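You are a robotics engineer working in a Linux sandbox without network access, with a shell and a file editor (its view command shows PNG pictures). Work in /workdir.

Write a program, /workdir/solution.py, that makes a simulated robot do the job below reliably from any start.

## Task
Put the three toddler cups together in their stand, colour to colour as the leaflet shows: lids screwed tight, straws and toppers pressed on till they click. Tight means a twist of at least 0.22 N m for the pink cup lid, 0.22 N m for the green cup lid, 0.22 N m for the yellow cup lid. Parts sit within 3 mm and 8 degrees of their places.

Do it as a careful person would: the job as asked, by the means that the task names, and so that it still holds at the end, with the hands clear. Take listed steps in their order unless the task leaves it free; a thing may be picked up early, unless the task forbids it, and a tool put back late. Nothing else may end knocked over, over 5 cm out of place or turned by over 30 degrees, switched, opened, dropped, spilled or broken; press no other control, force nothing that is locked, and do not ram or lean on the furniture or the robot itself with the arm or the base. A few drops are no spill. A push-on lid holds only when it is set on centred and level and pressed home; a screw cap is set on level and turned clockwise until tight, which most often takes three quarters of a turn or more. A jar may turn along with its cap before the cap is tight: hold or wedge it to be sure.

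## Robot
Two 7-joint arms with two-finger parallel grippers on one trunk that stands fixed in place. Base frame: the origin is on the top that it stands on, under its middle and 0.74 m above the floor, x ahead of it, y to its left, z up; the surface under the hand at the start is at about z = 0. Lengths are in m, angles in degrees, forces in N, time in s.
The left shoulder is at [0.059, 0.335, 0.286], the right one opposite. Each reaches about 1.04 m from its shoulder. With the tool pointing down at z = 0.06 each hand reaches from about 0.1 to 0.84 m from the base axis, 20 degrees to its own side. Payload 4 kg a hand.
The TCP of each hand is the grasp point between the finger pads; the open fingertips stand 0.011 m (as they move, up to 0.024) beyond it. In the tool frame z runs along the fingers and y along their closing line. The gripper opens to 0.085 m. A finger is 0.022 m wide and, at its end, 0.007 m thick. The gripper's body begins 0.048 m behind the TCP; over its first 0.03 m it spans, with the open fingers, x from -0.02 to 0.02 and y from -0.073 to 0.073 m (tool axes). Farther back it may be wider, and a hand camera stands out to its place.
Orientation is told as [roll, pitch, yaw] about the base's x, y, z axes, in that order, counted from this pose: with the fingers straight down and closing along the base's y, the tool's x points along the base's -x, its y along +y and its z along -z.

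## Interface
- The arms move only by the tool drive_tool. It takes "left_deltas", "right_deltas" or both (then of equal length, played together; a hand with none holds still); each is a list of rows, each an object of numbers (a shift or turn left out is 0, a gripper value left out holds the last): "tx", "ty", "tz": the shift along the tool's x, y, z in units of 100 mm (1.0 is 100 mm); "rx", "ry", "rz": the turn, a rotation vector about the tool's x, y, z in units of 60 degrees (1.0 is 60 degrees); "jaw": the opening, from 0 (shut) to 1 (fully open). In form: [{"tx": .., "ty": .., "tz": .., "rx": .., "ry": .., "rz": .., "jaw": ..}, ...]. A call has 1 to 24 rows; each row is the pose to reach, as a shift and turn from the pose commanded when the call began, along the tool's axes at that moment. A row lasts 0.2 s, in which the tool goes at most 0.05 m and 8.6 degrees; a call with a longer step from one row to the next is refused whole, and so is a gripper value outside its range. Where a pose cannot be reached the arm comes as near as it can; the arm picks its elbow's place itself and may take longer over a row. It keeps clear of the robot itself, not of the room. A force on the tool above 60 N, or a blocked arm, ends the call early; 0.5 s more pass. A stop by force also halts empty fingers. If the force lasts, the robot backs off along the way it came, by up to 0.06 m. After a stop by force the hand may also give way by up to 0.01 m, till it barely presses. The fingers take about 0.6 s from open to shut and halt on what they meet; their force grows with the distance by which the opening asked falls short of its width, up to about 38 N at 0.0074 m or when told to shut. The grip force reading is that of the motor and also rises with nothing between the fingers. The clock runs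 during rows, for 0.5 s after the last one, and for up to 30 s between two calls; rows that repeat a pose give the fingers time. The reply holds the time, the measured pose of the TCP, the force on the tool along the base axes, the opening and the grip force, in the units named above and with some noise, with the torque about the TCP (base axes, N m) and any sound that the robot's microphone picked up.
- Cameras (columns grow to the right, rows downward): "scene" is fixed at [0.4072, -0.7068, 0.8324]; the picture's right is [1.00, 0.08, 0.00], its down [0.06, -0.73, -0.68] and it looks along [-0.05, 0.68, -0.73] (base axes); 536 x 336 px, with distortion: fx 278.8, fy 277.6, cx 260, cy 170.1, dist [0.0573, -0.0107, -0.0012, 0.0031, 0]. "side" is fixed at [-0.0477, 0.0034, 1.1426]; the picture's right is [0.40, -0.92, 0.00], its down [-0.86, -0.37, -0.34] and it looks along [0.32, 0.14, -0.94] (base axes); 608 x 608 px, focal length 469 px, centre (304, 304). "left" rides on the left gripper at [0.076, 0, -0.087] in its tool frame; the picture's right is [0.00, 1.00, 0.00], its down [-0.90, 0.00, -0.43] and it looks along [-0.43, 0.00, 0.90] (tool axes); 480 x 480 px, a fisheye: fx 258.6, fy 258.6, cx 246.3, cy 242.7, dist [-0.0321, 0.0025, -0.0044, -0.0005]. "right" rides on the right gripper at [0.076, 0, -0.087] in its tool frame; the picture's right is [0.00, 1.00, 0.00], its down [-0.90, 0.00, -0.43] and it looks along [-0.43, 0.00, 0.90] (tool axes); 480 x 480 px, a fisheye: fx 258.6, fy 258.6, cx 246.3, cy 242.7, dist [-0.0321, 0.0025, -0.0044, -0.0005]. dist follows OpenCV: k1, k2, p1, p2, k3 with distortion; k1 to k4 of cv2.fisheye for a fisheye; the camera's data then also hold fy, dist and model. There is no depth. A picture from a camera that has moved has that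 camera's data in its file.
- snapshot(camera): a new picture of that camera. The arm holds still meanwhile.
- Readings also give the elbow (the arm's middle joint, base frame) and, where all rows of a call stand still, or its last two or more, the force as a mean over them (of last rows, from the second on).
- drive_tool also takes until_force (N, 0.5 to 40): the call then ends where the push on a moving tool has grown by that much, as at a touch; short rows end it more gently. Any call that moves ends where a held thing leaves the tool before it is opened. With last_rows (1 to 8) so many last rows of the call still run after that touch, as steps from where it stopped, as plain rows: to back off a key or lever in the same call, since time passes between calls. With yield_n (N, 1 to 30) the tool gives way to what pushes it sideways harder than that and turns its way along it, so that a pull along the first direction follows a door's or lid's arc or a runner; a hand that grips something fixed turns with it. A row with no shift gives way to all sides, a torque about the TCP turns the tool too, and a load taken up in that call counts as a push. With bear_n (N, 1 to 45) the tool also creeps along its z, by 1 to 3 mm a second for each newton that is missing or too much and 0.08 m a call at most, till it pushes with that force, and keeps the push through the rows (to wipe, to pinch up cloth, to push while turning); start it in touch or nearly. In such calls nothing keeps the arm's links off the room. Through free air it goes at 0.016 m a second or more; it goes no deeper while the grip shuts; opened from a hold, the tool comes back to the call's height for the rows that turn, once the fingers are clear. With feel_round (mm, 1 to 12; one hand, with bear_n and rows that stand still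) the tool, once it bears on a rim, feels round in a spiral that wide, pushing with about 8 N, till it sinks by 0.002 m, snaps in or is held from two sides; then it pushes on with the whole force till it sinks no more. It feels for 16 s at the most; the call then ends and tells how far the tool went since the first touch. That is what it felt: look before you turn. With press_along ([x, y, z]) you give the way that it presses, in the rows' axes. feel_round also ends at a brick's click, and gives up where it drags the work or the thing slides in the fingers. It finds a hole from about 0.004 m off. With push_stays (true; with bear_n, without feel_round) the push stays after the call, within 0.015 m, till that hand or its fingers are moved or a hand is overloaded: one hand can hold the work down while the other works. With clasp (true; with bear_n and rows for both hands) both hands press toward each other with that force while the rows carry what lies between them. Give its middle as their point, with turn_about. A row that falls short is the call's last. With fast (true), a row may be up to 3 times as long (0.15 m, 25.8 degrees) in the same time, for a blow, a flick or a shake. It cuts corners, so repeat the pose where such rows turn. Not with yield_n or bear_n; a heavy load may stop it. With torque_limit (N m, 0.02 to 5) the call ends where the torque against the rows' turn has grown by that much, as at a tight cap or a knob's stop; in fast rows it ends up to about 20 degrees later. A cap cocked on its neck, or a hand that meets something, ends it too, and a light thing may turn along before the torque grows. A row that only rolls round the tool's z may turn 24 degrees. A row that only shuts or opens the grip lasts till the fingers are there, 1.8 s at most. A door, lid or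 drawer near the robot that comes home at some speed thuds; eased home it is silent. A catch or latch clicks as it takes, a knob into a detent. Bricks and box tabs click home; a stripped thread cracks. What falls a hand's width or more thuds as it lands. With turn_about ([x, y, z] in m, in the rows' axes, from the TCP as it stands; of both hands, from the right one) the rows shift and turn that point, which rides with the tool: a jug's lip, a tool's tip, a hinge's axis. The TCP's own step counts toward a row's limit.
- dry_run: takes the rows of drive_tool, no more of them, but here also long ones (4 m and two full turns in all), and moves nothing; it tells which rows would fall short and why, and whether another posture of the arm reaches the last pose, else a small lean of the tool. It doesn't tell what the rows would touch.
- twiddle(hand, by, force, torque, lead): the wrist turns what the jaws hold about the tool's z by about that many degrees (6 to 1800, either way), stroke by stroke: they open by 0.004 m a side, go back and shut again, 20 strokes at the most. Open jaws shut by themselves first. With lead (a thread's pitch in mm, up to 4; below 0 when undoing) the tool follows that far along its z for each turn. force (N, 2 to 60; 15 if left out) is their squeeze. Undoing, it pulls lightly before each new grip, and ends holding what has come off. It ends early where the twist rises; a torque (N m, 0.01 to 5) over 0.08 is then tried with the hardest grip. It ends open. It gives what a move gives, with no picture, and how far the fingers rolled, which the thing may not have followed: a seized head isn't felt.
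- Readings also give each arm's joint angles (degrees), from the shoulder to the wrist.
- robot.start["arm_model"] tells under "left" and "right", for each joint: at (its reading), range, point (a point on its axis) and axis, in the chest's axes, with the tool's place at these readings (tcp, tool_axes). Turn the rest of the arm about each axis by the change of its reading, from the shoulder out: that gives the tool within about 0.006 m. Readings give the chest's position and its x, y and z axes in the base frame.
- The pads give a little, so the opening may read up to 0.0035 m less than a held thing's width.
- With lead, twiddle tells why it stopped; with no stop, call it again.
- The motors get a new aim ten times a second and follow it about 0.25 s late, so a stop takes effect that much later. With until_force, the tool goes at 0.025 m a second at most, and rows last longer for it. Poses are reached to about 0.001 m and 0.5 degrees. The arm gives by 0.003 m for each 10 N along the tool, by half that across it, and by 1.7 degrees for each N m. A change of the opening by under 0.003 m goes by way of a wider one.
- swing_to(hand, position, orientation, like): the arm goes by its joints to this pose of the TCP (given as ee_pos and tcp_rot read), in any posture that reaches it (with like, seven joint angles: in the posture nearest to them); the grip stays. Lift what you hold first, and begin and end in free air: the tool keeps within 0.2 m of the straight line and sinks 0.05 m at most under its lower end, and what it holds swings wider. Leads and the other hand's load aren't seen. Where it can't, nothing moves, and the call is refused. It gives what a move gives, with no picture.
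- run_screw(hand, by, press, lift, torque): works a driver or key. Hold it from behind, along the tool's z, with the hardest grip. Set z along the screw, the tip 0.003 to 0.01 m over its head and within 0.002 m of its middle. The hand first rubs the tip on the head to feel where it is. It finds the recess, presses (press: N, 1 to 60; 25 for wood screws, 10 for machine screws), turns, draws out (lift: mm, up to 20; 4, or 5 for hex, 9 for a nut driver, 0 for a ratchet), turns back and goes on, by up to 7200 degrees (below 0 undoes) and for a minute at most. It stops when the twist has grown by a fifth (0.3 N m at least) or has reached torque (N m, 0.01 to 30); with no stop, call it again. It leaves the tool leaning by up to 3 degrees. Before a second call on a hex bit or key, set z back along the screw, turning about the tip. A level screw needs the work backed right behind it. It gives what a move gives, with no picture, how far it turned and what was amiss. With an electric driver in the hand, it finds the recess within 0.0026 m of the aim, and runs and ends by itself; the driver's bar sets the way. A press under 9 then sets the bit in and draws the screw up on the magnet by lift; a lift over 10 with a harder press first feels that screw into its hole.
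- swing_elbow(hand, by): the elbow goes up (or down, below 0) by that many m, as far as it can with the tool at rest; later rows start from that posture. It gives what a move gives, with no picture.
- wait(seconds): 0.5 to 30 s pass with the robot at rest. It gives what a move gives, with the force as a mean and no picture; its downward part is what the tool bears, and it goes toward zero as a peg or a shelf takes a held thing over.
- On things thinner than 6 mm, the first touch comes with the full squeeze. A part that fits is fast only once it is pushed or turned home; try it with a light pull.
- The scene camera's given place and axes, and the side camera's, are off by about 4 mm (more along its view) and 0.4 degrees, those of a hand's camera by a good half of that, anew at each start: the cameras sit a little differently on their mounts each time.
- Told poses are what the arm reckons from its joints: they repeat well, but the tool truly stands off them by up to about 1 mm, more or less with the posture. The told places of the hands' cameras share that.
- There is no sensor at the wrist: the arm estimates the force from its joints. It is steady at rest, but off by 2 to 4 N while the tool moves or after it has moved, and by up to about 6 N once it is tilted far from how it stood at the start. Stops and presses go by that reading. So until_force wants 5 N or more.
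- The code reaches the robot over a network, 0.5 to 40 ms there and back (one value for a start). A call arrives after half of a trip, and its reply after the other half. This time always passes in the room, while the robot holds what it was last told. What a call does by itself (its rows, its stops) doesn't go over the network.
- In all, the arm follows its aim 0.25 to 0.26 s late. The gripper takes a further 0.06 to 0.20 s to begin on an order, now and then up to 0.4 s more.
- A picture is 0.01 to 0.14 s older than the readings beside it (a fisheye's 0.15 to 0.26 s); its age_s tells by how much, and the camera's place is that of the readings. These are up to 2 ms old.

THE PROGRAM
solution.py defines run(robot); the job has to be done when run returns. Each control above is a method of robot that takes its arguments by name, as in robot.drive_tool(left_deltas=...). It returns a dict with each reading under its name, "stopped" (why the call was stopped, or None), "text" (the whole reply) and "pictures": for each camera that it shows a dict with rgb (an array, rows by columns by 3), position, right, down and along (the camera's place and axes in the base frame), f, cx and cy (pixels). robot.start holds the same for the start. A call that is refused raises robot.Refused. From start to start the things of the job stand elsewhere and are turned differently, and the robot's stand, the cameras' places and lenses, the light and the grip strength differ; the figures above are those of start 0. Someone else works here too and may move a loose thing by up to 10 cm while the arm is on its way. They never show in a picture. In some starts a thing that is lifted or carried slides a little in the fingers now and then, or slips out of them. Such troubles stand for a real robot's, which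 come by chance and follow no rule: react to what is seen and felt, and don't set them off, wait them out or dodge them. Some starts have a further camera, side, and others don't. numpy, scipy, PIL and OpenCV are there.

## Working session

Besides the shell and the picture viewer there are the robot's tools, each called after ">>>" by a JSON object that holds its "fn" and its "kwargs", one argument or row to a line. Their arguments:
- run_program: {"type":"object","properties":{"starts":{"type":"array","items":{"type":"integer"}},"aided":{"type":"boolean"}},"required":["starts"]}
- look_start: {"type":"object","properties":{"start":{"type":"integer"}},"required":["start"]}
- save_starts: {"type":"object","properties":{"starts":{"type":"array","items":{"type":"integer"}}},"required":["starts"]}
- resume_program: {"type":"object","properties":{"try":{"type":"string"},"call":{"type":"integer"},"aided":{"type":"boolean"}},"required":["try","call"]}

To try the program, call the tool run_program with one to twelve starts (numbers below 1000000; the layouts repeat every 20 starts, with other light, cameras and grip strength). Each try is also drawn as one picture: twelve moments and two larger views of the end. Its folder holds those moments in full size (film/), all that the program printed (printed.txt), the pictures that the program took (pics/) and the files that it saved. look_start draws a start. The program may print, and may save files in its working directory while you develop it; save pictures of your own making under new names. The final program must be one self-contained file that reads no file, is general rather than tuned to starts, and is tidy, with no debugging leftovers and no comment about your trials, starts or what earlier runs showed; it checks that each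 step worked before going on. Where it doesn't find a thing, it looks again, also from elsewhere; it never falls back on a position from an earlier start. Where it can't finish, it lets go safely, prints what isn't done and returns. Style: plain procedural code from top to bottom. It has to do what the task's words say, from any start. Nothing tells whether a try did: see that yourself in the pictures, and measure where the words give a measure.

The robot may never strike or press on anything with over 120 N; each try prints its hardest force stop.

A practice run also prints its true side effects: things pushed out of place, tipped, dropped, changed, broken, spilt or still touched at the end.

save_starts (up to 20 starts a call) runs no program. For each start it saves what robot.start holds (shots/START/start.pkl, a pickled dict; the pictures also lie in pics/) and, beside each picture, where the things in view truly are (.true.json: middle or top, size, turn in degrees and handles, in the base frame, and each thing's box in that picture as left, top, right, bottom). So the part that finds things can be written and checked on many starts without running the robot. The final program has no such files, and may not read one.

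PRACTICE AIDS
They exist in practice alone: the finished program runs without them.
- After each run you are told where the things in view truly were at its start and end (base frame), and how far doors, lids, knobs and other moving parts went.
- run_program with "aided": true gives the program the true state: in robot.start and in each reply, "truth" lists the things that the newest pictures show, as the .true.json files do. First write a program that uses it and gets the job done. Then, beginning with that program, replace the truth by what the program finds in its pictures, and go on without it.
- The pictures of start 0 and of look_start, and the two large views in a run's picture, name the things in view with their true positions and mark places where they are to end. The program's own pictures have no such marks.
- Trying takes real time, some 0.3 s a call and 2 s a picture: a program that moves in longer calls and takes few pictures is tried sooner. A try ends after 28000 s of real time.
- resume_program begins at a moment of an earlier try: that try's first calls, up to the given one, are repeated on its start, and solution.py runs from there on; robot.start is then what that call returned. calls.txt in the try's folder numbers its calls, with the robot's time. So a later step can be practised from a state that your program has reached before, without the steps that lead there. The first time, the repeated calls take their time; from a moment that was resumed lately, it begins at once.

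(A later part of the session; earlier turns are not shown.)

```bash
cd /workdir && cat src/k_job.py
```

```text
# ---------------------------------------------------------------- handling a part

def reach_in(hand, tcp, axes):
    """Goes the last stretch along the fingers."""
    for back, step in ((STAND_OFF, .015), (.012, .01), (0, .004)):
        if not is_near(hand, tcp - back * axes[:, 2], axes, .001, .5):
            if drive(hand, tcp - back * axes[:, 2], axes, step, until_force=10)["stopped"]:
                raise RuntimeError("the fingers met something")
    align(hand, tcp, axes)


def let_go(hand, opening):
    """Opens the fingers and draws them back along themselves."""
    set_opening(hand, opening)
    for part in world["parts"]:
        if part["holder"] == hand:
            part.update(pose=held_pose(part), holder=None)
    tcp, axes = tool_pose(hand)
    drive(hand, tcp - STAND_OFF * axes[:, 2], axes, .012)
    if opening < PEEP:
        set_opening(hand, PEEP)


def come_up_to(part, goal, lift):
    """Looks at a part from two sides and ends before it; returns the plan for carrying it, or None."""
    views = []
    for _ in range(8):
        plan = part["pose"] and plan_carry(part, goal, lift)
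        if not plan:
            return None
        hand, stance = plan["hand"], plan["pick"]
        tcp, axes = tool_on(part["pose"], plan["grip"]["in hand"], stance["closing"])
        before, middle = tcp - STAND_OFF * axes[:, 2], middle_of(part["kind"], part["pose"])
        if len(views) == 2 and is_near(hand, before, axes, .008, 6):
            return plan
        part["hand"] = hand
        ready(hand, max(stance["opening"], PEEP))
        spot = not views and viewpoint(hand, part, middle, axes, stance["joints"], .3 * (not is_upright(part["pose"])))
        go(hand, *(spot or (before, axes, stance["joints"])))
        views = views[-1:] + [look(hand)]
        if any(it is part for it in refresh(views[-1], middle)):
            views = []
        elif not measure(part, views):
            views = []
            inspect(part)
    raise RuntimeError("its place stays unsure")


def pick_up(part, goal, lift):
    """Takes a part in a grip that suits the goal; returns the stance for the goal, or None."""
    plan = come_up_to(part, goal, lift)
    if not plan:
        return None
    hand, grip, stance, up = plan["hand"], plan["grip"], plan["pick"], lift_for(part)
    ready(hand, stance["opening"])
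    reach_in(hand, *tool_on(part["pose"], grip["in hand"], stance["closing"]))
    set_opening(hand, 0)
    if abs(opening_of(hand) - grip["width"]) > .004:
        let_go(hand, stance["opening"])
        raise RuntimeError("the fingers missed it")
    tcp, axes = tool_pose(hand)
    foot, axis = (part["pose"][0] - tcp) @ axes, part["pose"][1] @ axes
    part.update({"holder": hand, "pose": None, "width": opening_of(hand), "clicked": False, "carried": True,
                 "down": -UP @ axes, "in hand": (foot * [1, 0, 1], unit(axis * [1, 0, 1]))})
    if rise(hand, up, until_force=12)["stopped"]:
        raise RuntimeError("it is caught on something")
    return plan["put"]


def is_held(part):
    return opening_of(part["holder"]) > .6 * part["width"]


def press_down(part, lowest, force):
    """Lowers a held part slowly until it bears or its foot is at this height."""
    for _ in range(3):
        way = held_pose(part)[0][2] - lowest
        if rise(part["holder"], -min(way, .024), .001, until_force=force)["stopped"] or way <= .024:
            return


def insert(part, closing):
    """Lowers a part that hangs over its seat into it; whether it went home."""
    hand, kind, seat = part["holder"], part["kind"], seat_of(part)[0]
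    align(hand, *tool_on((at_height(seat, HOVER[kind]), UP), part["in hand"], closing))
    tcp, axes = tool_on((at_height(seat, ENTRY[kind] + .004), UP), part["in hand"], closing)
    if drive(hand, tcp, axes, .005, until_force=8)["stopped"]:
        return False
    align(hand, tcp, axes)
    for force in (7, 8, 10):
        press_down(part, seat[2] - .007, force)
        height = held_pose(part)[0][2]
        if part["clicked"] or (kind not in CLICKING and height < seat[2] + HOME_WITHIN[kind]):
            return part["clicked"] or height > seat[2] - .005
        if force < 10 and height > ENTRY[kind] - .004:
            command("drive_tool", **{hand + "_deltas": [{"tz": 0.}]}, bear_n=7, feel_round=3,
                    press_along=(-UP @ axes).tolist())
    return False


def hang_over_seat(part, stance):
    """Carries a part over its seat, measuring both on the way; returns the stance as corrected."""
    hand, lift = part["holder"], HOVER[part["kind"]] - seat_of(part)[0][2]
    tcp, axes = tool_on(seat_of(part), part["in hand"], stance["closing"])
    mouth = at_height(seat_of(part)[0], MOUTH[part["kind"]])
    spot, views = viewpoint(hand, beneath(part), mouth, axes, stance["joints"]), []
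    for _ in range(5):
        go(hand, *(spot or (tcp + lift * UP, axes, stance["joints"])))
        views = views[-1:] + [look(hand)]
        if not is_held(part):
            raise RuntimeError("it has slipped out of the fingers")
        measure_in_hand(part, views[-1])
        if measure_seat(part, views):
            part["seat missed"] = 0
        elif len(views) == 2:
            part["seat missed"] += 1
            raise RuntimeError("its seat isn't where it was")
        stance = plan_put(part, seat_of(part), lift, stance["joints"])
        tcp, axes = tool_on(seat_of(part), part["in hand"], stance["closing"])
        if not spot and len(views) == 2 and is_near(hand, tcp + lift * UP, axes, .008, 6):
            return stance
        spot = None
    raise RuntimeError("it won't hang steady over its seat")


def put_in_stand(part, stance):
    hand = part["holder"]
    for _ in range(3):
        stance = hang_over_seat(part, stance)
        if insert(part, stance["closing"]):
            break
        rise(hand, HOVER[part["kind"]] - held_pose(part)[0][2])
    else:
        raise RuntimeError("it won't go in")
    let_go(hand, stance["opening"])
    foot, axis = part["pose"]
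    part.update(pose=(at_height(foot + SHOWS_FROM[part["kind"]] * axis, seat_of(part)[0][2]), UP), seated=True)
    if not is_seen_seated(part, hand):
        part.update(pose=None, seated=False)
        raise RuntimeError("it isn't seen in its seat")


def resting_places(kind, tilt, point):
    """Poses on roomy, level places that both arms can work at, the nearest to a point first."""
    spots = level_grid(np.arange(.2, .47, .02), np.arange(-.4, .45, .02), .006).reshape(-1, 3)
    cylinders, boxes, spheres = obstacles()
    raised = [box for box in boxes if box[0][2] + box[1][2] > TRAY_FLOOR + .001]
    room = distance(spots, (cylinders, raised, spheres)) * (spots[:, 1] > world["corner"][1] + .1)
    cost = .3 * norm(spots - point) + .2 * np.abs(spots[:, 1]) - 3 * np.minimum(room, .09)
    chosen = []
    for k in np.argsort(cost):
        if room[k] > .045 and len(chosen) < 6 and all(norm(spots[k] - spot) > .05 for spot in chosen):
            chosen.append(spots[k])
    return [resting(kind, spot, tilt, azimuth) for spot in chosen for azimuth in range(0, 360, 45 if tilt else 360)]


def put_down(part, goal, stance):
    hand = part["holder"]
    for _ in range(2):
        tcp, axes = tool_on(goal, part["in hand"], stance["closing"])
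        go(hand, tcp + LIFT * UP, axes, stance["joints"])
        measure_in_hand(part, look(hand))
        stance = plan_put(part, goal, LIFT, stance["joints"])
        tcp, axes = tool_on(goal, part["in hand"], stance["closing"])
        if is_near(hand, tcp + LIFT * UP, axes, .01, 8):
            break
    if not drive(hand, tcp + .006 * UP, axes, .005, until_force=7)["stopped"]:
        drive(hand, tcp - .001 * UP, axes, .001, until_force=5)
    let_go(hand, stance["opening"])


def relay(part):
    """Lays a part down where, and turned so that, it can be taken for the stand."""
    kind, start, seat = part["kind"], part["pose"], seat_of(part)
    tilt = min(RESTS[kind][:2], key=lambda rest: abs(rest - angle_between(start[1], UP)))
    options = []
    for goal in resting_places(kind, tilt, start[0]) if plan_carry(part, start, LIFT) else ():
        second = plan_carry({**part, "pose": goal}, seat, HOVER[kind] - seat[0][2])
        first = second and plan_carry(part, goal, LIFT)
        if first:
            options.append((first["cost"] + second["cost"], goal))
        if len(options) == 5:
            break
    goal = min(options, key=lambda option: option[0])[1] if options else None
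    stance = goal and pick_up(part, goal, LIFT)
    if not stance:
        world["doubted"].append(middle_of(kind, start))
        raise RuntimeError("there is no way to take hold of it")
    put_down(part, goal, stance)


def set_aside(part):
    """Puts a part that is still held down in a free place, at worst by dropping it from just above."""
    hand = part["holder"]
    if hand_clearance(hand_shape(hand), *tool_pose(hand), obstacles(hand)) < .003:
        rise(hand, max(.02, HOVER[part["kind"]] - held_pose(part)[0][2]), until_force=12)
    for tilt in RESTS[part["kind"]][:2]:
        for goal in resting_places(part["kind"], tilt, tool_pose(hand)[0]):
            if stances(hand, part["kind"], goal, part, LIFT, obstacles(hand)):
                put_down(part, goal, plan_put(part, goal, LIFT, joints_of(hand)))
                return
    spot = resting_places(part["kind"], 0, tool_pose(hand)[0])[0][0]
    go(hand, spot + .15 * UP, leaning(0, 0))
    rise(hand, .002 - hand_clearance(hand_shape(hand), *tool_pose(hand), obstacles(hand)), .005, until_force=6)
    let_go(hand, min(part["width"] + .02, FULL_OPENING))


# ---------------------------------------------------------------- screwing a lid on

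def roll_room(hand, way, most, lid):
    """How far the hand can roll about its axis, clockwise (1) or back (-1)."""
    tcp, axes = tool_pose(hand)
    angles = np.arange(4, most + 1, 4.)
    room = hand_clearance(hand_spheres(LID_OPENING), tcp, axes @ spin(2, np.radians(way * angles)),
                          obstacles(hand, lid))
    free = (room > .001) & (way * SIDE[hand] * joints_of(hand)[6] + angles < 135)
    return 4. * np.cumprod(free).sum()


def plan_screwing(lid):
    """Stances for one hand over the lid and for the other one round the cup."""
    cup, best = part_of("cup", lid["colour"]), None
    turning = next(grip for grip in grips_of("lid") if grip["lean"] == 0)
    holds = [grip for grip in grips_of("cup", CUP_WAIST) if 45 <= grip["lean"] <= 75 and grip["cost"] < 2]
    for hand in HANDS:
        over = stances(hand, "lid", lid["pose"], turning, 0, obstacles(hand, lid, parked(other(hand))[2]))
        if not over:
            continue
        cost = over["cost"] + .3 * np.abs(SIDE[hand] * over["joints"][:, 6] - 30) + 30 * (hand != lid["hand"])
        cost += 100 * lid["failed with"].count(hand)
        for i in [i for i in np.argsort(cost) if abs(over["joints"][i, 2]) < 45 and abs(over["joints"][i, 4]) < 90][:30]:
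            if best and cost[i] + 60 > best["cost"]:
                break
            swept = [obstacles(other(hand), cup, over["joints"][i] + np.eye(7)[6] * SIDE[hand] * angle)
                     for angle in (0, TIGHTENING_STROKE)]
            things = *swept[0][:2], np.r_[swept[0][2], swept[1][2]]
            for grip in holds:
                beside = stances(other(hand), "cup", cup["pose"], grip, 0, things)
                if beside and (not best or cost[i] + beside["cost"].min() < best["cost"]):
                    best = {"hand": hand, "cost": cost[i] + beside["cost"].min(), "turning": turning, "holding": grip,
                            "over": stance_at(over, i), "beside": stance_at(beside, beside["cost"].argmin())}
    if not best:
        raise RuntimeError("the cup can't be held while its lid is turned")
    return best


def straddle(hand, lid, plan):
    """Looks at a lid from just above and lowers the open fingers round it."""
    views = [look(hand)]
    measure_stand(views)
    if not measure_stack(lid, views):
        raise RuntimeError("the lid isn't on its cup")
    height, tilt = lid_offset(lid, views)
    if not lid["turned"] and (height > LID_SET_ON + .004 or tilt > 6):
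        lid.update(seated=False, pose=None)
        raise RuntimeError("the lid isn't level on its cup")
    reach_in(hand, *tool_on((at_height(lid["pose"][0], SEATED["lid"] + .004), UP), plan["turning"]["in hand"],
                            plan["over"]["closing"]))


def run_down(hand, lid):
    """Turns a lid down its thread in long strokes, pressing lightly."""
    tcp, axes = tool_pose(hand)
    back = roll_room(hand, -1, 96, lid)
    room = back + roll_room(hand, 1, 124 - back, lid)
    if room < TIGHTENING_STROKE:
        raise RuntimeError("there is no room to turn the lid")
    count = int(np.ceil(RUN_DOWN / room))
    lid["turned"] = True
    for stroke in range(count):
        roll(hand, -RUN_DOWN / count if stroke else -back, 20)
        align(hand, tcp, axes @ spin(2, np.radians(-back)), 1)
        set_opening(hand, 0)
        if abs(opening_of(hand) - HOLDS["lid"][0][2]) > .004:
            raise RuntimeError("the fingers missed the lid")
        roll(hand, RUN_DOWN / count, 12, bear_n=7)
        set_opening(hand, LID_OPENING)
    lid["pose"] = at_height(lid["pose"][0], SEATED["lid"]), UP


def twists_felt(hand):
    """The twist about the upright that the turning hand and the holding hand feel."""
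    return np.array([world["readings"][hand + "_torque"][2], -world["readings"][other(hand) + "_torque"][2]])


def tighten(hand):
    """Turns a lid on in small steps while the other hand holds its cup; returns the twist reached."""
    tcp, axes = tool_pose(hand)
    for _ in range(20):
        set_opening(hand, 0)
        unloaded, twist, turned = twists_felt(hand), 0, 0
        while twist < TIGHT and turned < TIGHTENING_STROKE:
            step = 2 if twist > .1 or not turned else 4
            roll(hand, step, 1)
            turned, twist = turned + step, np.min(twists_felt(hand) - unloaded)
        set_opening(hand, LID_OPENING)
        if twist > TIGHT_ENOUGH:
            break
        align(hand, tcp, axes)
    return twist


def screw_on(lid):
    """Runs a lid down its thread, then holds the cup with the other hand and turns the lid tight."""
    plan = plan_screwing(lid)
    hand, holder, over, beside = plan["hand"], other(plan["hand"]), plan["over"], plan["beside"]
    lid["hand"] = hand
    ready(hand, LID_OPENING)
    tcp, axes = tool_on(lid["pose"], plan["turning"]["in hand"], over["closing"])
    go(hand, tcp + STAND_OFF * UP, axes, over["joints"])
    if not lid["turned"]:
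        straddle(hand, lid, plan)
        run_down(hand, lid)
        rise(hand, STAND_OFF)
    views = [look(hand)]
    measure_stand(views)
    measure_stack(lid, views)

    ready(holder, beside["opening"])
    waist, waist_axes = tool_on(part_of("cup", lid["colour"])["pose"], plan["holding"]["in hand"], beside["closing"])
    go(holder, waist - STAND_OFF * waist_axes[:, 2], waist_axes, beside["joints"])
    reach_in(holder, waist, waist_axes)
    set_opening(holder, 0)
    if abs(opening_of(holder) - plan["holding"]["width"]) > .004:
        raise RuntimeError("the fingers missed the cup")
    go(hand, tcp + STAND_OFF * UP, axes, over["joints"])
    straddle(hand, lid, plan)
    twist = tighten(hand)

    rise(hand, STAND_OFF)
    views = [look(hand)]
    park(hand)
    let_go(holder, beside["opening"])
    height, tilt = lid_offset(lid, views + [look(holder)])
    if twist < TIGHT_ENOUGH or abs(height - SEATED["lid"]) > .003 or tilt > 6:
        raise RuntimeError("the lid doesn't come tight and level")


# ---------------------------------------------------------------- the job

def fit(part):
    """Takes a part from where it lies to its place in the stand."""
    if world["unsure"] or part["pose"] is None:
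        survey()
    if part["seat missed"] > 1 and beneath(part):
        beneath(part).update(seated=False, done=False, pose=None, turned=False)
        part["seat missed"] = 0
        raise RuntimeError("the part beneath it is missing")
    if part["clicked"] and part["pose"] and norm(part["pose"][0] - seat_of(part)[0]) < .006:
        part.update(pose=seat_of(part), seated=True)
    if not part["seated"]:
        lift = HOVER[part["kind"]] - seat_of(part)[0][2]
        stance = pick_up(part, seat_of(part), lift)
        if not stance and part["tries"] == 1:   # there may be more room once the others of its kind are in
            return
        for remedy in (inspect, relay):
            if not stance and part["pose"]:
                remedy(part)
                stance = pick_up(part, seat_of(part), lift)
        if not stance:
            raise RuntimeError("it can't be found or reached")
        put_in_stand(part, stance)
    if part["kind"] == "lid":
        screw_on(part)
    part["done"] = True


def free_hand(hand):
    """Opens a hand that is close to something, and draws it back."""
    if hand_clearance(hand_spheres(opening_of(hand)), *tool_pose(hand), obstacles(hand)) < .01:
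        let_go(hand, min(opening_of(hand) + .012, FULL_OPENING))


def recover():
    """Empties and frees both hands after a setback."""
    for part in world["parts"]:
        for _ in range(3):
            if part["holder"] and is_held(part):
                attempt(set_aside, part)
        if part["holder"]:
            if is_held(part):
                attempt(let_go, part["holder"], min(part["width"] + .012, FULL_OPENING))
            part.update(holder=None, pose=None)
    for hand in sorted(HANDS, key=lambda hand: tool_pose(hand)[1][2, 2]):
        attempt(free_hand, hand)
    world["unsure"] = True


def next_part():
    """The next part in the leaflet's order, leaving awkward ones till the end of their step."""
    waiting = [part for part in world["parts"]
               if not part["done"] and part["tries"] < TRIES and (not beneath(part) or beneath(part)["done"])]
    return min(waiting, default=None, key=lambda part: (STEPS.index(part["kind"]), part["tries"], not part["pose"]))


def run(robot):
    parts = [{"kind": kind, "colour": colour, "pose": None, "holder": None, "hand": None, "seated": False,
              "carried": False, "clicked": False, "turned": False, "done": False, "tries": 0, "seat missed": 0,
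              "score": 0, "failed with": []} for kind in STEPS for colour in COLOURS]
    world.update(robot=robot, readings=robot.start, parts=parts, current=None, unsure=False, surveys=0, doubted=[],
                 gains={}, lever={}, mount={hand: np.zeros(6) for hand in HANDS})
    if attempt(get_bearings, robot.start) or attempt(get_bearings, robot.start):
        while part := next_part():
            world["current"] = part
            part["tries"] += 1
            if not attempt(fit, part):
                part["failed with"].append(part["hand"])
                recover()
    world["current"] = None
    for hand in HANDS:
        attempt(park, hand)
    left = [f"{part['colour']} {part['kind']}" for part in parts if not part["done"]]
    print("Not done: " + ", ".join(left) if left else "All three cups are together.")
```

```bash
cd /workdir && cat src/j_sight.py src/g_find.py
```

```text
# ---------------------------------------------------------------- looking closely

def part_of(kind, colour):
    return next(part for part in world["parts"] if (part["kind"], part["colour"]) == (kind, colour))


def beneath(part):
    level = STEPS.index(part["kind"])
    return part_of(STEPS[level - 1], part["colour"]) if level else None


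def loose_parts():
    return [part for part in world["parts"] if not part["seated"] and not part["holder"]]


def stack_of(colour):
    return [part for part in world["parts"] if part["seated"] and part["colour"] == colour]


def seat_of(part):
    """The pose in which a part is set into the stand."""
    below = beneath(part)
    place = below["pose"][0] if below else ring_place(part["colour"], 0)
    return at_height(place, LID_SET_ON if part["kind"] == "lid" else SEATED[part["kind"]]), UP


def held_pose(part, readings=None):
    tcp, axes = tool_pose(part["holder"], readings)
    return tcp + axes @ part["in hand"][0], axes @ part["in hand"][1]


def blanked(view, parts):
    """A view without the pixels that these parts cover."""
    clear = view["clear"].copy()
    for part in parts:
        pose = held_pose(part, view["readings"]) if part["holder"] else part["pose"]
        for low, high, radius in BULK[part["kind"]] if pose else ():
            rims = [pose[0] + z * pose[1] + (radius + .002) * circle(pose[1], 16) for z in (low, high)]
            pixels = project(view, np.concatenate(rims))
            if np.abs(pixels).max() < 2000:
                cv2.fillConvexPoly(clear, cv2.convexHull(np.round(pixels).astype(np.int32)), 0)
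    return {**view, "clear": clear}


def unscreened(views, part):
    """The views without the other parts that stand nearer to the camera than this one."""
    def reach(view, it):
        return norm(view["eye"] - middle_of(it["kind"], it["pose"]))

    def screens(view, it):
        below = it["seated"] and part["seated"] and it["colour"] == part["colour"]
        return it["holder"] or (it["pose"] is not None and not below and reach(view, it) < reach(view, part))

    return [blanked(view, [it for it in world["parts"] if it is not part and screens(view, it)]) for view in views]


def share_shown(kind, pose, view):
    return np.mean(sample(view["clear"], project(view, outline(kind, pose, view)[0])) > .5)


def has_gone(part, view):
    """Whether a view shows the place of a loose part well, and the part isn't there."""
    kind, pose = part["kind"], part["pose"]
    middle, (seen,), ways = middle_of(kind, pose), unscreened([view], part), slack(pose, .004, 5, .002)
    return (norm(middle - view["eye"]) < .32 and share_shown(kind, pose, seen) > .7
            and in_sight(view["eye"], middle, obstacles(without=part))
            and search(kind, tint(part), pose, [seen], ways, 5, 100, hidden_up_to(kind, pose))[1] < FAINT_MATCH)


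def refresh(view, point):
    """Looks for those loose parts round a point that aren't where they were; returns them."""
    gone = [part for part in loose_parts()
            if part["pose"] and norm((part["pose"][0] - point)[:2]) < .2 and has_gone(part, view)]
    places = [middle_of(part["kind"], part["pose"]) for part in gone]
    world["doubted"] += places
    for part in gone:
        part["pose"] = None
    for part, place in zip(gone, places):
        find_parts([blanked(view, world["parts"])], [part], place)
        world["unsure"] |= not part["pose"]
    return gone


def measure(part, views):
    """Refines a loose part's pose from close views; returns whether they show it there."""
    kind, views, above = part["kind"], unscreened(views, part), hidden_up_to(part["kind"], part["pose"])
    ways = freedoms(np.diag([.004, .004, .002]), 4 * np.array(across(part["pose"][1])))
    pose, part["score"] = close_fit(kind, tint(part), part["pose"], views, ways, above)
    level = resting(kind, middle_of(kind, pose), 0 if pose[1][2] > 0 else 180)
    if kind != "seal" and angle_between(pose[1], level[1]) < 7 and abs(pose[0][2] - level[0][2]) < .003:
        pose = polish(kind, level, views, slack(level, .003))[0]
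    if part["score"] > LEAST_MATCH:
        part["pose"] = pose
    return part["score"] > LEAST_MATCH


def inspect(part):
    """Finds a loose part anew in close views from several sides."""
    middle = middle_of(part["kind"], part["pose"])
    hand, views = "left" if middle[1] > 0 else "right", []
    ready(hand, FULL_OPENING)
    for azimuth, slant in ((0, 0), (70, 25), (-70, 25), (120, 25), (-120, 25)):
        axes = leaning(bearing(middle - shoulder(hand)) + azimuth, 0)
        spot = len(views) < 3 and viewpoint(hand, part, middle, axes, joints_of(hand), slant=slant)
        if spot and attempt(go, hand, *spot):
            views.append(look(hand))
    if not views:
        return
    measured = measure(part, views) and {"pose": part["pose"], "score": part["score"]}
    part.update(pose=None, score=0)
    find_parts([blanked(view, world["parts"]) for view in views], [part], middle)
    if measured and measured["score"] > part["score"] - .05:
        part.update(measured)
    if not part["pose"]:
        world["doubted"].append(middle)


def measure_in_hand(part, view):
    """Corrects the pose of a held part where it has clearly slid or turned in the fingers."""
    kind, colour, pose = part["kind"], part["colour"], held_pose(part)
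    if kind == "straw":   # too little of it shows between the fingers
        return
    seen = blanked(view, stack_of(colour))
    if kind == "seal" or share_shown(kind, pose, seen) < .8 * share_shown(kind, pose, view):
        seen, colour = view, None
    tcp, axes = tool_pose(part["holder"])
    x, y, z = axes.T
    falls = [axes @ (down * [1, 0, 1]) for down in (-UP @ axes, part["down"])]   # now, and when it was lifted
    middle, pads = middle_of(kind, pose), tcp + (fingertip(part["width"]) - .01) * z
    swivel = np.radians(4) * np.r_[np.cross(y, middle - pads), y]
    ways = np.r_[freedoms([.003 * falls[0], .0012 * falls[1], .0004 * x, .0004 * z, .0002 * y],
                          [(4 if kind == "topper" else .3) * np.cross(y, pose[1])]), [swivel]]
    steady, least = search(kind, colour, pose, [seen], freedoms(.0004 * axes.T, [.4 * y]), 3, 100)
    guesses = [pose] + [(pose[0] + .005 * fall, pose[1]) for fall in falls]
    if least < .4:
        guesses += [shifted_pose(pose, pads, np.r_[0, 0, 0, np.radians(degrees) * y]) for degrees in (-13, 13, -26, 26)]
    found, score, guess = pose, -1, pose
    for k, start in enumerate(guesses):
        fitted, fitted_score = search(kind, colour, start, [seen], ways)
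        if fitted_score > score + (.05 if k > 1 else 0):
            found, score, guess = fitted, fitted_score, start
    found = polish(kind, found, [seen], ways, guess)[0]
    gains = np.r_[evidence(kind, found, steady, seen), -evidence(kind, steady, found, seen)]
    if len(gains) > 20 and gains.mean() + score - least > .25 and score > LEAST_MATCH:
        part["in hand"] = (found[0] - tcp) @ axes, found[1] @ axes


def move_stand(stand):
    """Takes the stand, and all that it holds, to be at a new pose."""
    for part in world["parts"]:
        if part["seated"]:
            foot, axis = part["pose"]
            part["pose"] = in_base(stand, in_frame(world["stand"], foot)), turn(UP, stand[2] - world["stand"][2]) @ axis
    world["stand"] = stand


def measure_stand(views):
    """Refines the stand's pose from its dots; False if they aren't where they were."""
    sights = sight_dots([blanked(view, world["parts"]) for view in views], world["stand"])

    def misfit(x):
        places = dot_places(world["stand"] + x * [.001, .001, 1])
        return np.concatenate([(project(view, places[k]) - pixel) / .3 for view, k, pixel in sights] + [x / [5, 5, 1]])

    if sights:
        change = least_squares(misfit, np.full(3, .1), diff_step=.05, loss="soft_l1").x
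        move_stand(world["stand"] + change * [.001, .001, 1])
    return bool(sights)


def measure_stack(part, views):
    """Refines where a stack stands from one of its parts; False if that isn't seen there."""
    kind, views, ways = part["kind"], unscreened(views, part), slack(part["pose"], .002)
    (foot, _), score = close_fit(kind, tint(part), part["pose"], views, ways, SHOWS_FROM[kind])
    if score > LEAST_MATCH and kind not in CLICKING:
        for it in stack_of(part["colour"]):
            it["pose"] = at_height(foot, it["pose"][0][2]), UP
    return score > LEAST_MATCH - .1 * (kind in CLICKING)


def measure_seat(part, views):
    """Refines the place where a part is to go in; False if what takes it isn't seen."""
    found, below = measure_stand(views), beneath(part)
    if part["kind"] == "topper":
        found = measure_stack(beneath(below), views)
        below["pose"] = polish("straw", below["pose"], unscreened(views, below), slack(below["pose"], .001),
                               above=SHOWS_FROM["straw"])[0]
    elif below:
        found = measure_stack(below, views)
    elif not found:
        ring, views = (ring_place(part["colour"], PLATE_TOP), UP), [blanked(view, world["parts"]) for view in views]
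        found = search("ring", None, ring, views, slack(ring, .001), 4, 100)[1] > .7
    return found


def is_seen_seated(part, hand):
    """Looks, if need be from several sides, whether a part sits where it was put."""
    if part["kind"] not in CLICKING and measure_stack(part, [look(hand)]):
        return True
    top = part["pose"][0] + length_of(part["kind"]) * UP
    for azimuth in bearing(tool_pose(hand)[1][:, 1]) + np.array([90, 180, 0, -90]):
        spot = viewpoint(hand, part, top, leaning(azimuth, 0), joints_of(hand), slant=42)
        if spot:
            go(hand, *spot)
            if measure_stack(part, [look(hand)]):
                return True
    return False


def lid_offset(lid, views):
    """The height of a lid's rim and its tilt."""
    views, ways = unscreened(views, lid), all_ways(lid["pose"], .003, 3)
    foot, axis = close_fit("lid", lid["colour"], lid["pose"], views, ways, SHOWS_FROM["lid"])[0]
    return foot[2], angle_between(axis, UP)


# ---------------------------------------------------------------- looking the table over

def look_round(hand, shift=(0, 0), azimuth=0.):
    """Views of this arm's side of the table from above."""
    ready(hand, FULL_OPENING)
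    views = []
    for place in SURVEY[hand]:
        place = np.r_[np.add(place, shift), .27]
        while hand_clearance(hand_shape(hand), place, leaning(azimuth, 0), obstacles(hand)) < .02 and place[2] < .33:
            place[2] += .02
        if attempt(go, hand, place, leaning(azimuth, 0)):
            views.append(look(hand))
    return views


def calibrate_camera(hand, views):
    """Adds views of the stand from three sides, and finds the camera's mounting error."""
    park(other(hand))
    for _ in range(3):
        place, close = np.array([min(world["stand"][0], .33) - .03, world["stand"][1], .19]), []
        for azimuth in bearing(place - shoulder(hand)) + np.array([0, 115, -115]):
            if attempt(go, hand, place, leaning(azimuth, 0)):
                close.append(look(hand))
        if len(sight_dots(close, world["stand"])) >= 5:
            calibrate(hand, views + close)
            return
        views = []
        stand = find_stand(close or look_round(hand))
        world["stand"] = world["stand"] if stand is None else stand
    raise RuntimeError("the stand's dots can't be seen")


def find_stray(part, views):
    """Looks for a part in and over its seat, where a failed try may have left it."""
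    kind, seat = part["kind"], seat_of(part)
    showing = best_views(views, seat[0] + length_of(kind) * UP, obstacles(), 4)
    pose, score = free_fit(kind, tint(part), seat, showing, SHOWS_FROM[kind])
    if score > .5 and pose[0][2] > seat[0][2] - .004:
        part.update(pose=pose, score=score)


def take_stock(views):
    """Finds the stand and the missing parts in views of the whole table, and checks doubtful finds."""
    stand = find_stand(views) if not measure_stand(views) else None
    if stand is not None:
        move_stand(stand)
        measure_stand(views)
    for part in loose_parts():
        if not part["pose"] and part["carried"] and (not beneath(part) or beneath(part)["seated"]):
            find_stray(part, views)
    for _ in range(3):
        missing = [part for part in loose_parts() if not part["pose"]]
        find_parts([blanked(view, world["parts"]) for view in views], missing)
        doubtful = [part for part in missing if part["pose"] and part["score"] < SURE_MATCH]
        for part in doubtful:
            inspect(part)
        if all(part["pose"] for part in doubtful):
            break


def survey():
    """Looks the whole table over again, each time from other places; after a setback, for all loose parts."""
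    world["surveys"] += 1
    shift = .03 * heading(137. * world["surveys"])[:2] - [.02, 0]
    views = [view for hand in HANDS for view in look_round(hand, shift, 15. * (-1) ** world["surveys"])]
    for part in loose_parts() if world["unsure"] else ():
        part["pose"] = None
    world["unsure"] = False
    take_stock(views)


def get_bearings(start):
    """Learns the room, the cameras' errors and where everything lies."""
    for hand in HANDS:
        picture = start["pictures"][hand]
        world["gains"][hand] = white_balance(picture["rgb"]).astype(np.float32)
        world["lever"][hand] = camera_axes(picture) @ (np.array(picture["position"]) - start[hand + "_ee_pos"])
    for shift in ((0, 0), (-.04, .03), (-.02, -.04)):
        views = {hand: look_round(hand, shift) for hand in HANDS}
        for hand in HANDS:
            gains = [white_balance(view["picture"]["rgb"]) for view in views[hand]]
            world["gains"][hand] = np.median(gains, 0).astype(np.float32)
            views[hand] = [make_view(hand, view["picture"], view["readings"]) for view in views[hand]]
        stand = find_stand(views["left"] + views["right"])
        if stand is not None:
            break
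    else:
        raise RuntimeError("the stand can't be found")
    world["stand"] = stand
    find_room(views["left"] + views["right"])
    for hand in HANDS[::-1]:
        calibrate_camera(hand, views[hand])
    views = views["left"] + views["right"]
    for view in views:
        remount(view, world["mount"][view["hand"]])
    find_room(views)
    take_stock(views)
    del views
    if not all(part["pose"] for part in world["parts"]):
        survey()
# ---------------------------------------------------------------- finding the parts

def floor_at(point):
    if (np.abs(in_frame(world["stand"], point)[:2] + [0, .006]) < [.15, .05]).all():
        return PLATE_TOP
    return TRAY_FLOOR * any((np.abs(in_frame(tray, point)[:2]) < TRAY_HALF).all() for tray in world["trays"])


def resting(kind, middle, tilt, azimuth=0.):
    """The pose of a part that rests with its middle over a point, its axis tilted that way."""
    axis = np.cos(np.radians(tilt)) * UP + np.sin(np.radians(tilt)) * heading(azimuth)
    lowest = min(z * axis[2] - r * norm(axis[:2]) for z, r in PROFILES[kind])
    return at_height(middle - axis * length_of(kind) / 2, floor_at(middle) - lowest), axis


def is_upright(pose):
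    return abs(pose[1][2]) > .99


def slack(pose, shift, swing=0., lift=0.):
    """The freedoms of a resting part: over the table, and round and about if it lies."""
    shifts = [(shift, 0, 0), (0, shift, 0)] + [(0, 0, lift)] * (lift > 0)
    if is_upright(pose):
        return freedoms(shifts)
    return freedoms(shifts, [swing * UP, min(swing, 4) * across(pose[1])[0]])


def all_ways(pose, shift, swing):
    return freedoms(shift * np.eye(3), swing * np.array(across(pose[1])))


def best_views(views, point, things, count):
    """The nearest views that show a point."""
    showing = [view for view in views if sample(view["clear"], project(view, point)) > .5]
    showing.sort(key=lambda view: norm(view["eye"] - point))
    return [view for view in showing[:count + 3] if in_sight(view["eye"], point, things)][:count]


def tint(part):
    return "pale" if part["kind"] == "seal" else part["colour"]


def on_table(points):
    """Which points lie over the open table top."""
    x, y = world["corner"]
    off = points[..., :2] - world["leaflet"]
    in_front = (off[..., 0] < -.004) | (np.abs(off[..., 1]) > LEAFLET_HALF + .004)
    within = (points[..., :2] > [x - .7, y - .005]) & (points[..., :2] < [x - .005, y + 1.085])
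    return in_front & within.all(-1) & (norm(points[..., :2]) > .055)


def table_grid(cell):
    x, y = world["corner"]
    return level_grid(np.arange(x - .72, x + .04, cell), np.arange(y - .08, y + 1.12, cell), .016)


def colour_spots(views, colour, things):
    """Places on the table where something of this colour is."""
    grid = table_grid(.003)
    seen = merged(views, lambda view: view[colour], grid) * on_table(grid)
    seen = cv2.GaussianBlur(seen, (0, 0), 1.5) + .3 * cv2.GaussianBlur(seen, (0, 0), 6)
    spots = [grid[i, j] for i, j in peaks(seen, 13, 30) if seen[i, j] > .25]
    return [spot for spot in spots if distance(spot + .016 * UP, things) > 0][:9]


def rough_fit(kind, colour, spot, tilt, views):
    """The best place, and heading, for a part with this tilt near a spot; and its match."""
    standing = tilt % 180 == 0
    steps = np.linspace(-.012, .012, 9) if standing else np.linspace(-.02, .02, 11)
    twists = np.pad(level_grid(steps, steps, 0).reshape(-1, 3), ((0, 0), (0, 3)))
    pose, score = None, -1
    for azimuth in np.arange(0, 360, 360 if standing else 30):
        scores = match(kind, colour, resting(kind, spot, tilt, azimuth), views[:2], twists, spot, 3)
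        if scores.max() > score:
            pose, score = resting(kind, spot + twists[scores.argmax(), :3], tilt, azimuth), scores.max()
    if score < .15:
        return pose, score
    return search(kind, colour, pose, views, slack(pose, .003, 10, 0 if standing else .002), 4, 100)


def free_fit(kind, colour, pose, views, above=-1.):
    """The best pose of a part that may lean on something, from a rough one; and its match."""
    for shift, swing in ((.007, 14), (.003, 6)):
        pose, score = search(kind, colour, pose, views, all_ways(pose, shift, swing), 6, 200, above)
    return pose, score


def tube_guesses(views):
    """Poses of toppled seals along the thin pale streaks that the views show."""
    cell = .002
    grid = table_grid(cell)
    x, y = np.meshgrid(*[np.arange(-7, 8) * cell] * 2, indexing="ij")
    layers = [merged(views, lambda view: np.log(view["rgb"][..., 1] + np.float32(40)), grid * [1, 1, z / .016])
              for z in (.011, .016, .021)]
    pale = ramp(merged(views, lambda view: view["pale"], grid), .2, .5) * on_table(grid)
    best, best_azimuth = np.zeros(pale.shape), np.zeros(pale.shape)
    for angle in np.arange(0, 180, 6):
        ux, uy, _ = heading(angle)
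        bands = [(np.abs(x * ux + y * uy) < .011) * np.exp(-((y * ux - x * uy - offset) / .0016) ** 2)
                 for offset in (0, .0065, -.0065)]
        ridges = []
        for layer in layers:
            middle, left, right = (cv2.filter2D(layer, -1, band / band.sum()) for band in bands)
            ridges.append(pale * np.arctan(20 * (middle - np.maximum(left, right) + .15 * np.abs(left - right))))
        for azimuth in (angle, angle + 180):
            beyond, *tube = (np.roll(ridges[k], np.round(-ahead * heading(azimuth)[:2] / cell).astype(int), (0, 1))
                             for k, ahead in ((0, -.068), (0, -.036), (1, -.015), (2, .006)))
            score = np.mean(tube, 0) + np.min(tube, 0) - np.maximum(beyond, 0)
            best_azimuth[score > best] = azimuth
            best = np.maximum(best, score)
    return [resting("seal", grid[i, j] + shift * heading(best_azimuth[i, j]), 76, best_azimuth[i, j] + back)
            for i, j in peaks(best, 11, 28) if best[i, j] > .05 for shift, back in ((0, 0), (-.02, 180))]


def hidden_up_to(kind, pose):
    """The height up to which a loose part is hidden: a seal stands upright only in a peg."""
    return .04 if kind == "seal" and pose[1][2] > .9 else -1.


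def seal_fit(pose, views):
    """A seal's pose near a guess, and its match."""
    ways, above = freedoms(np.diag([.003, .003, .001]), np.diag([2, 2, 0])[:2]), hidden_up_to("seal", pose)
    if not is_upright(pose):
        side = across(pose[1])[0]
        slides = np.array([[*(ahead * unit(pose[1] * [1, 1, 0]) + aside * side + up * UP), 0, 0, yaw]
                           for ahead in np.arange(-.034, .035, .002) for aside in (-.004, 0, .004)
                           for up in (0, .004) for yaw in (-.06, 0, .06)])
        middle = middle_of("seal", pose)
        pose = shifted_pose(pose, middle, slides[match("seal", "pale", pose, views[:2], slides, middle, 3).argmax()])
        ways = freedoms([.003 * pose[1], .002 * side, .003 * UP], [3 * UP, 4 * side])
    pose, score = search("seal", "pale", pose, views[:3], ways, 4, 120, above)
    return search("seal", "pale", pose, views, .4 * ways, 3, 120, above) if score > .13 else (pose, score)


def adopt(candidates, missing, least):
    """Gives each missing part the best of the poses found for it that is not taken up by another."""
    for score, kind, colour, pose in sorted(candidates, key=lambda candidate: -candidate[0]):
        takers = [part for part in missing if part["pose"] is None and (part["kind"], tint(part)) == (kind, colour)]
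        if score > least and takers and on_table(middle_of(kind, pose)):
            taken = solids([cylinder for part in world["parts"] if part["pose"]
                            for cylinder in part_cylinders(part["kind"], part["pose"])])
            if distance(pose[0] + np.outer([.2, .5, .85], pose[1]) * length_of(kind), taken).min() > .003:
                takers[0].update(pose=pose, score=score)


def find_parts(views, missing, near=None):
    """Looks for the missing parts in these views, everywhere or within 0.16 m of a point."""
    def wanted(colour):
        return sorted({part["kind"] for part in missing if part["pose"] is None and tint(part) == colour})

    def in_range(point):
        return near is None or norm((point - near)[:2]) < .16

    candidates = []
    for upright in (True, False):
        things = obstacles()
        for colour in filter(wanted, COLOURS):
            for spot in filter(in_range, colour_spots(views, colour, things)):
                showing = best_views(views, spot, things, 4)
                for kind in wanted(colour):
                    for tilt in RESTS[kind][:1] if upright else RESTS[kind]:
                        pose, score = rough_fit(kind, colour, spot, tilt, showing)
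                        candidates.append((score, kind, colour, pose))
                        if not upright and score > .2:
                            pose, score = free_fit(kind, colour, pose, showing)
                            candidates.append((score - .08, kind, colour, pose))
        adopt(candidates, missing, .55 if upright else .3)
    if wanted("pale"):
        things = obstacles()
        for guess in tube_guesses(views) + [(at_height(top, TRAY_FLOOR), UP) for top, _ in pegs()]:
            if in_range(guess[0]):
                pose, score = seal_fit(guess, best_views(views, middle_of("seal", guess), things, 6))
                doubted = any(norm(middle_of("seal", pose) - place) < .015 for place in world["doubted"])
                candidates.append((score - .1 * doubted, "seal", "pale", pose))
        adopt(candidates, missing, FAINT_MATCH if near is None else LEAST_MATCH)
```

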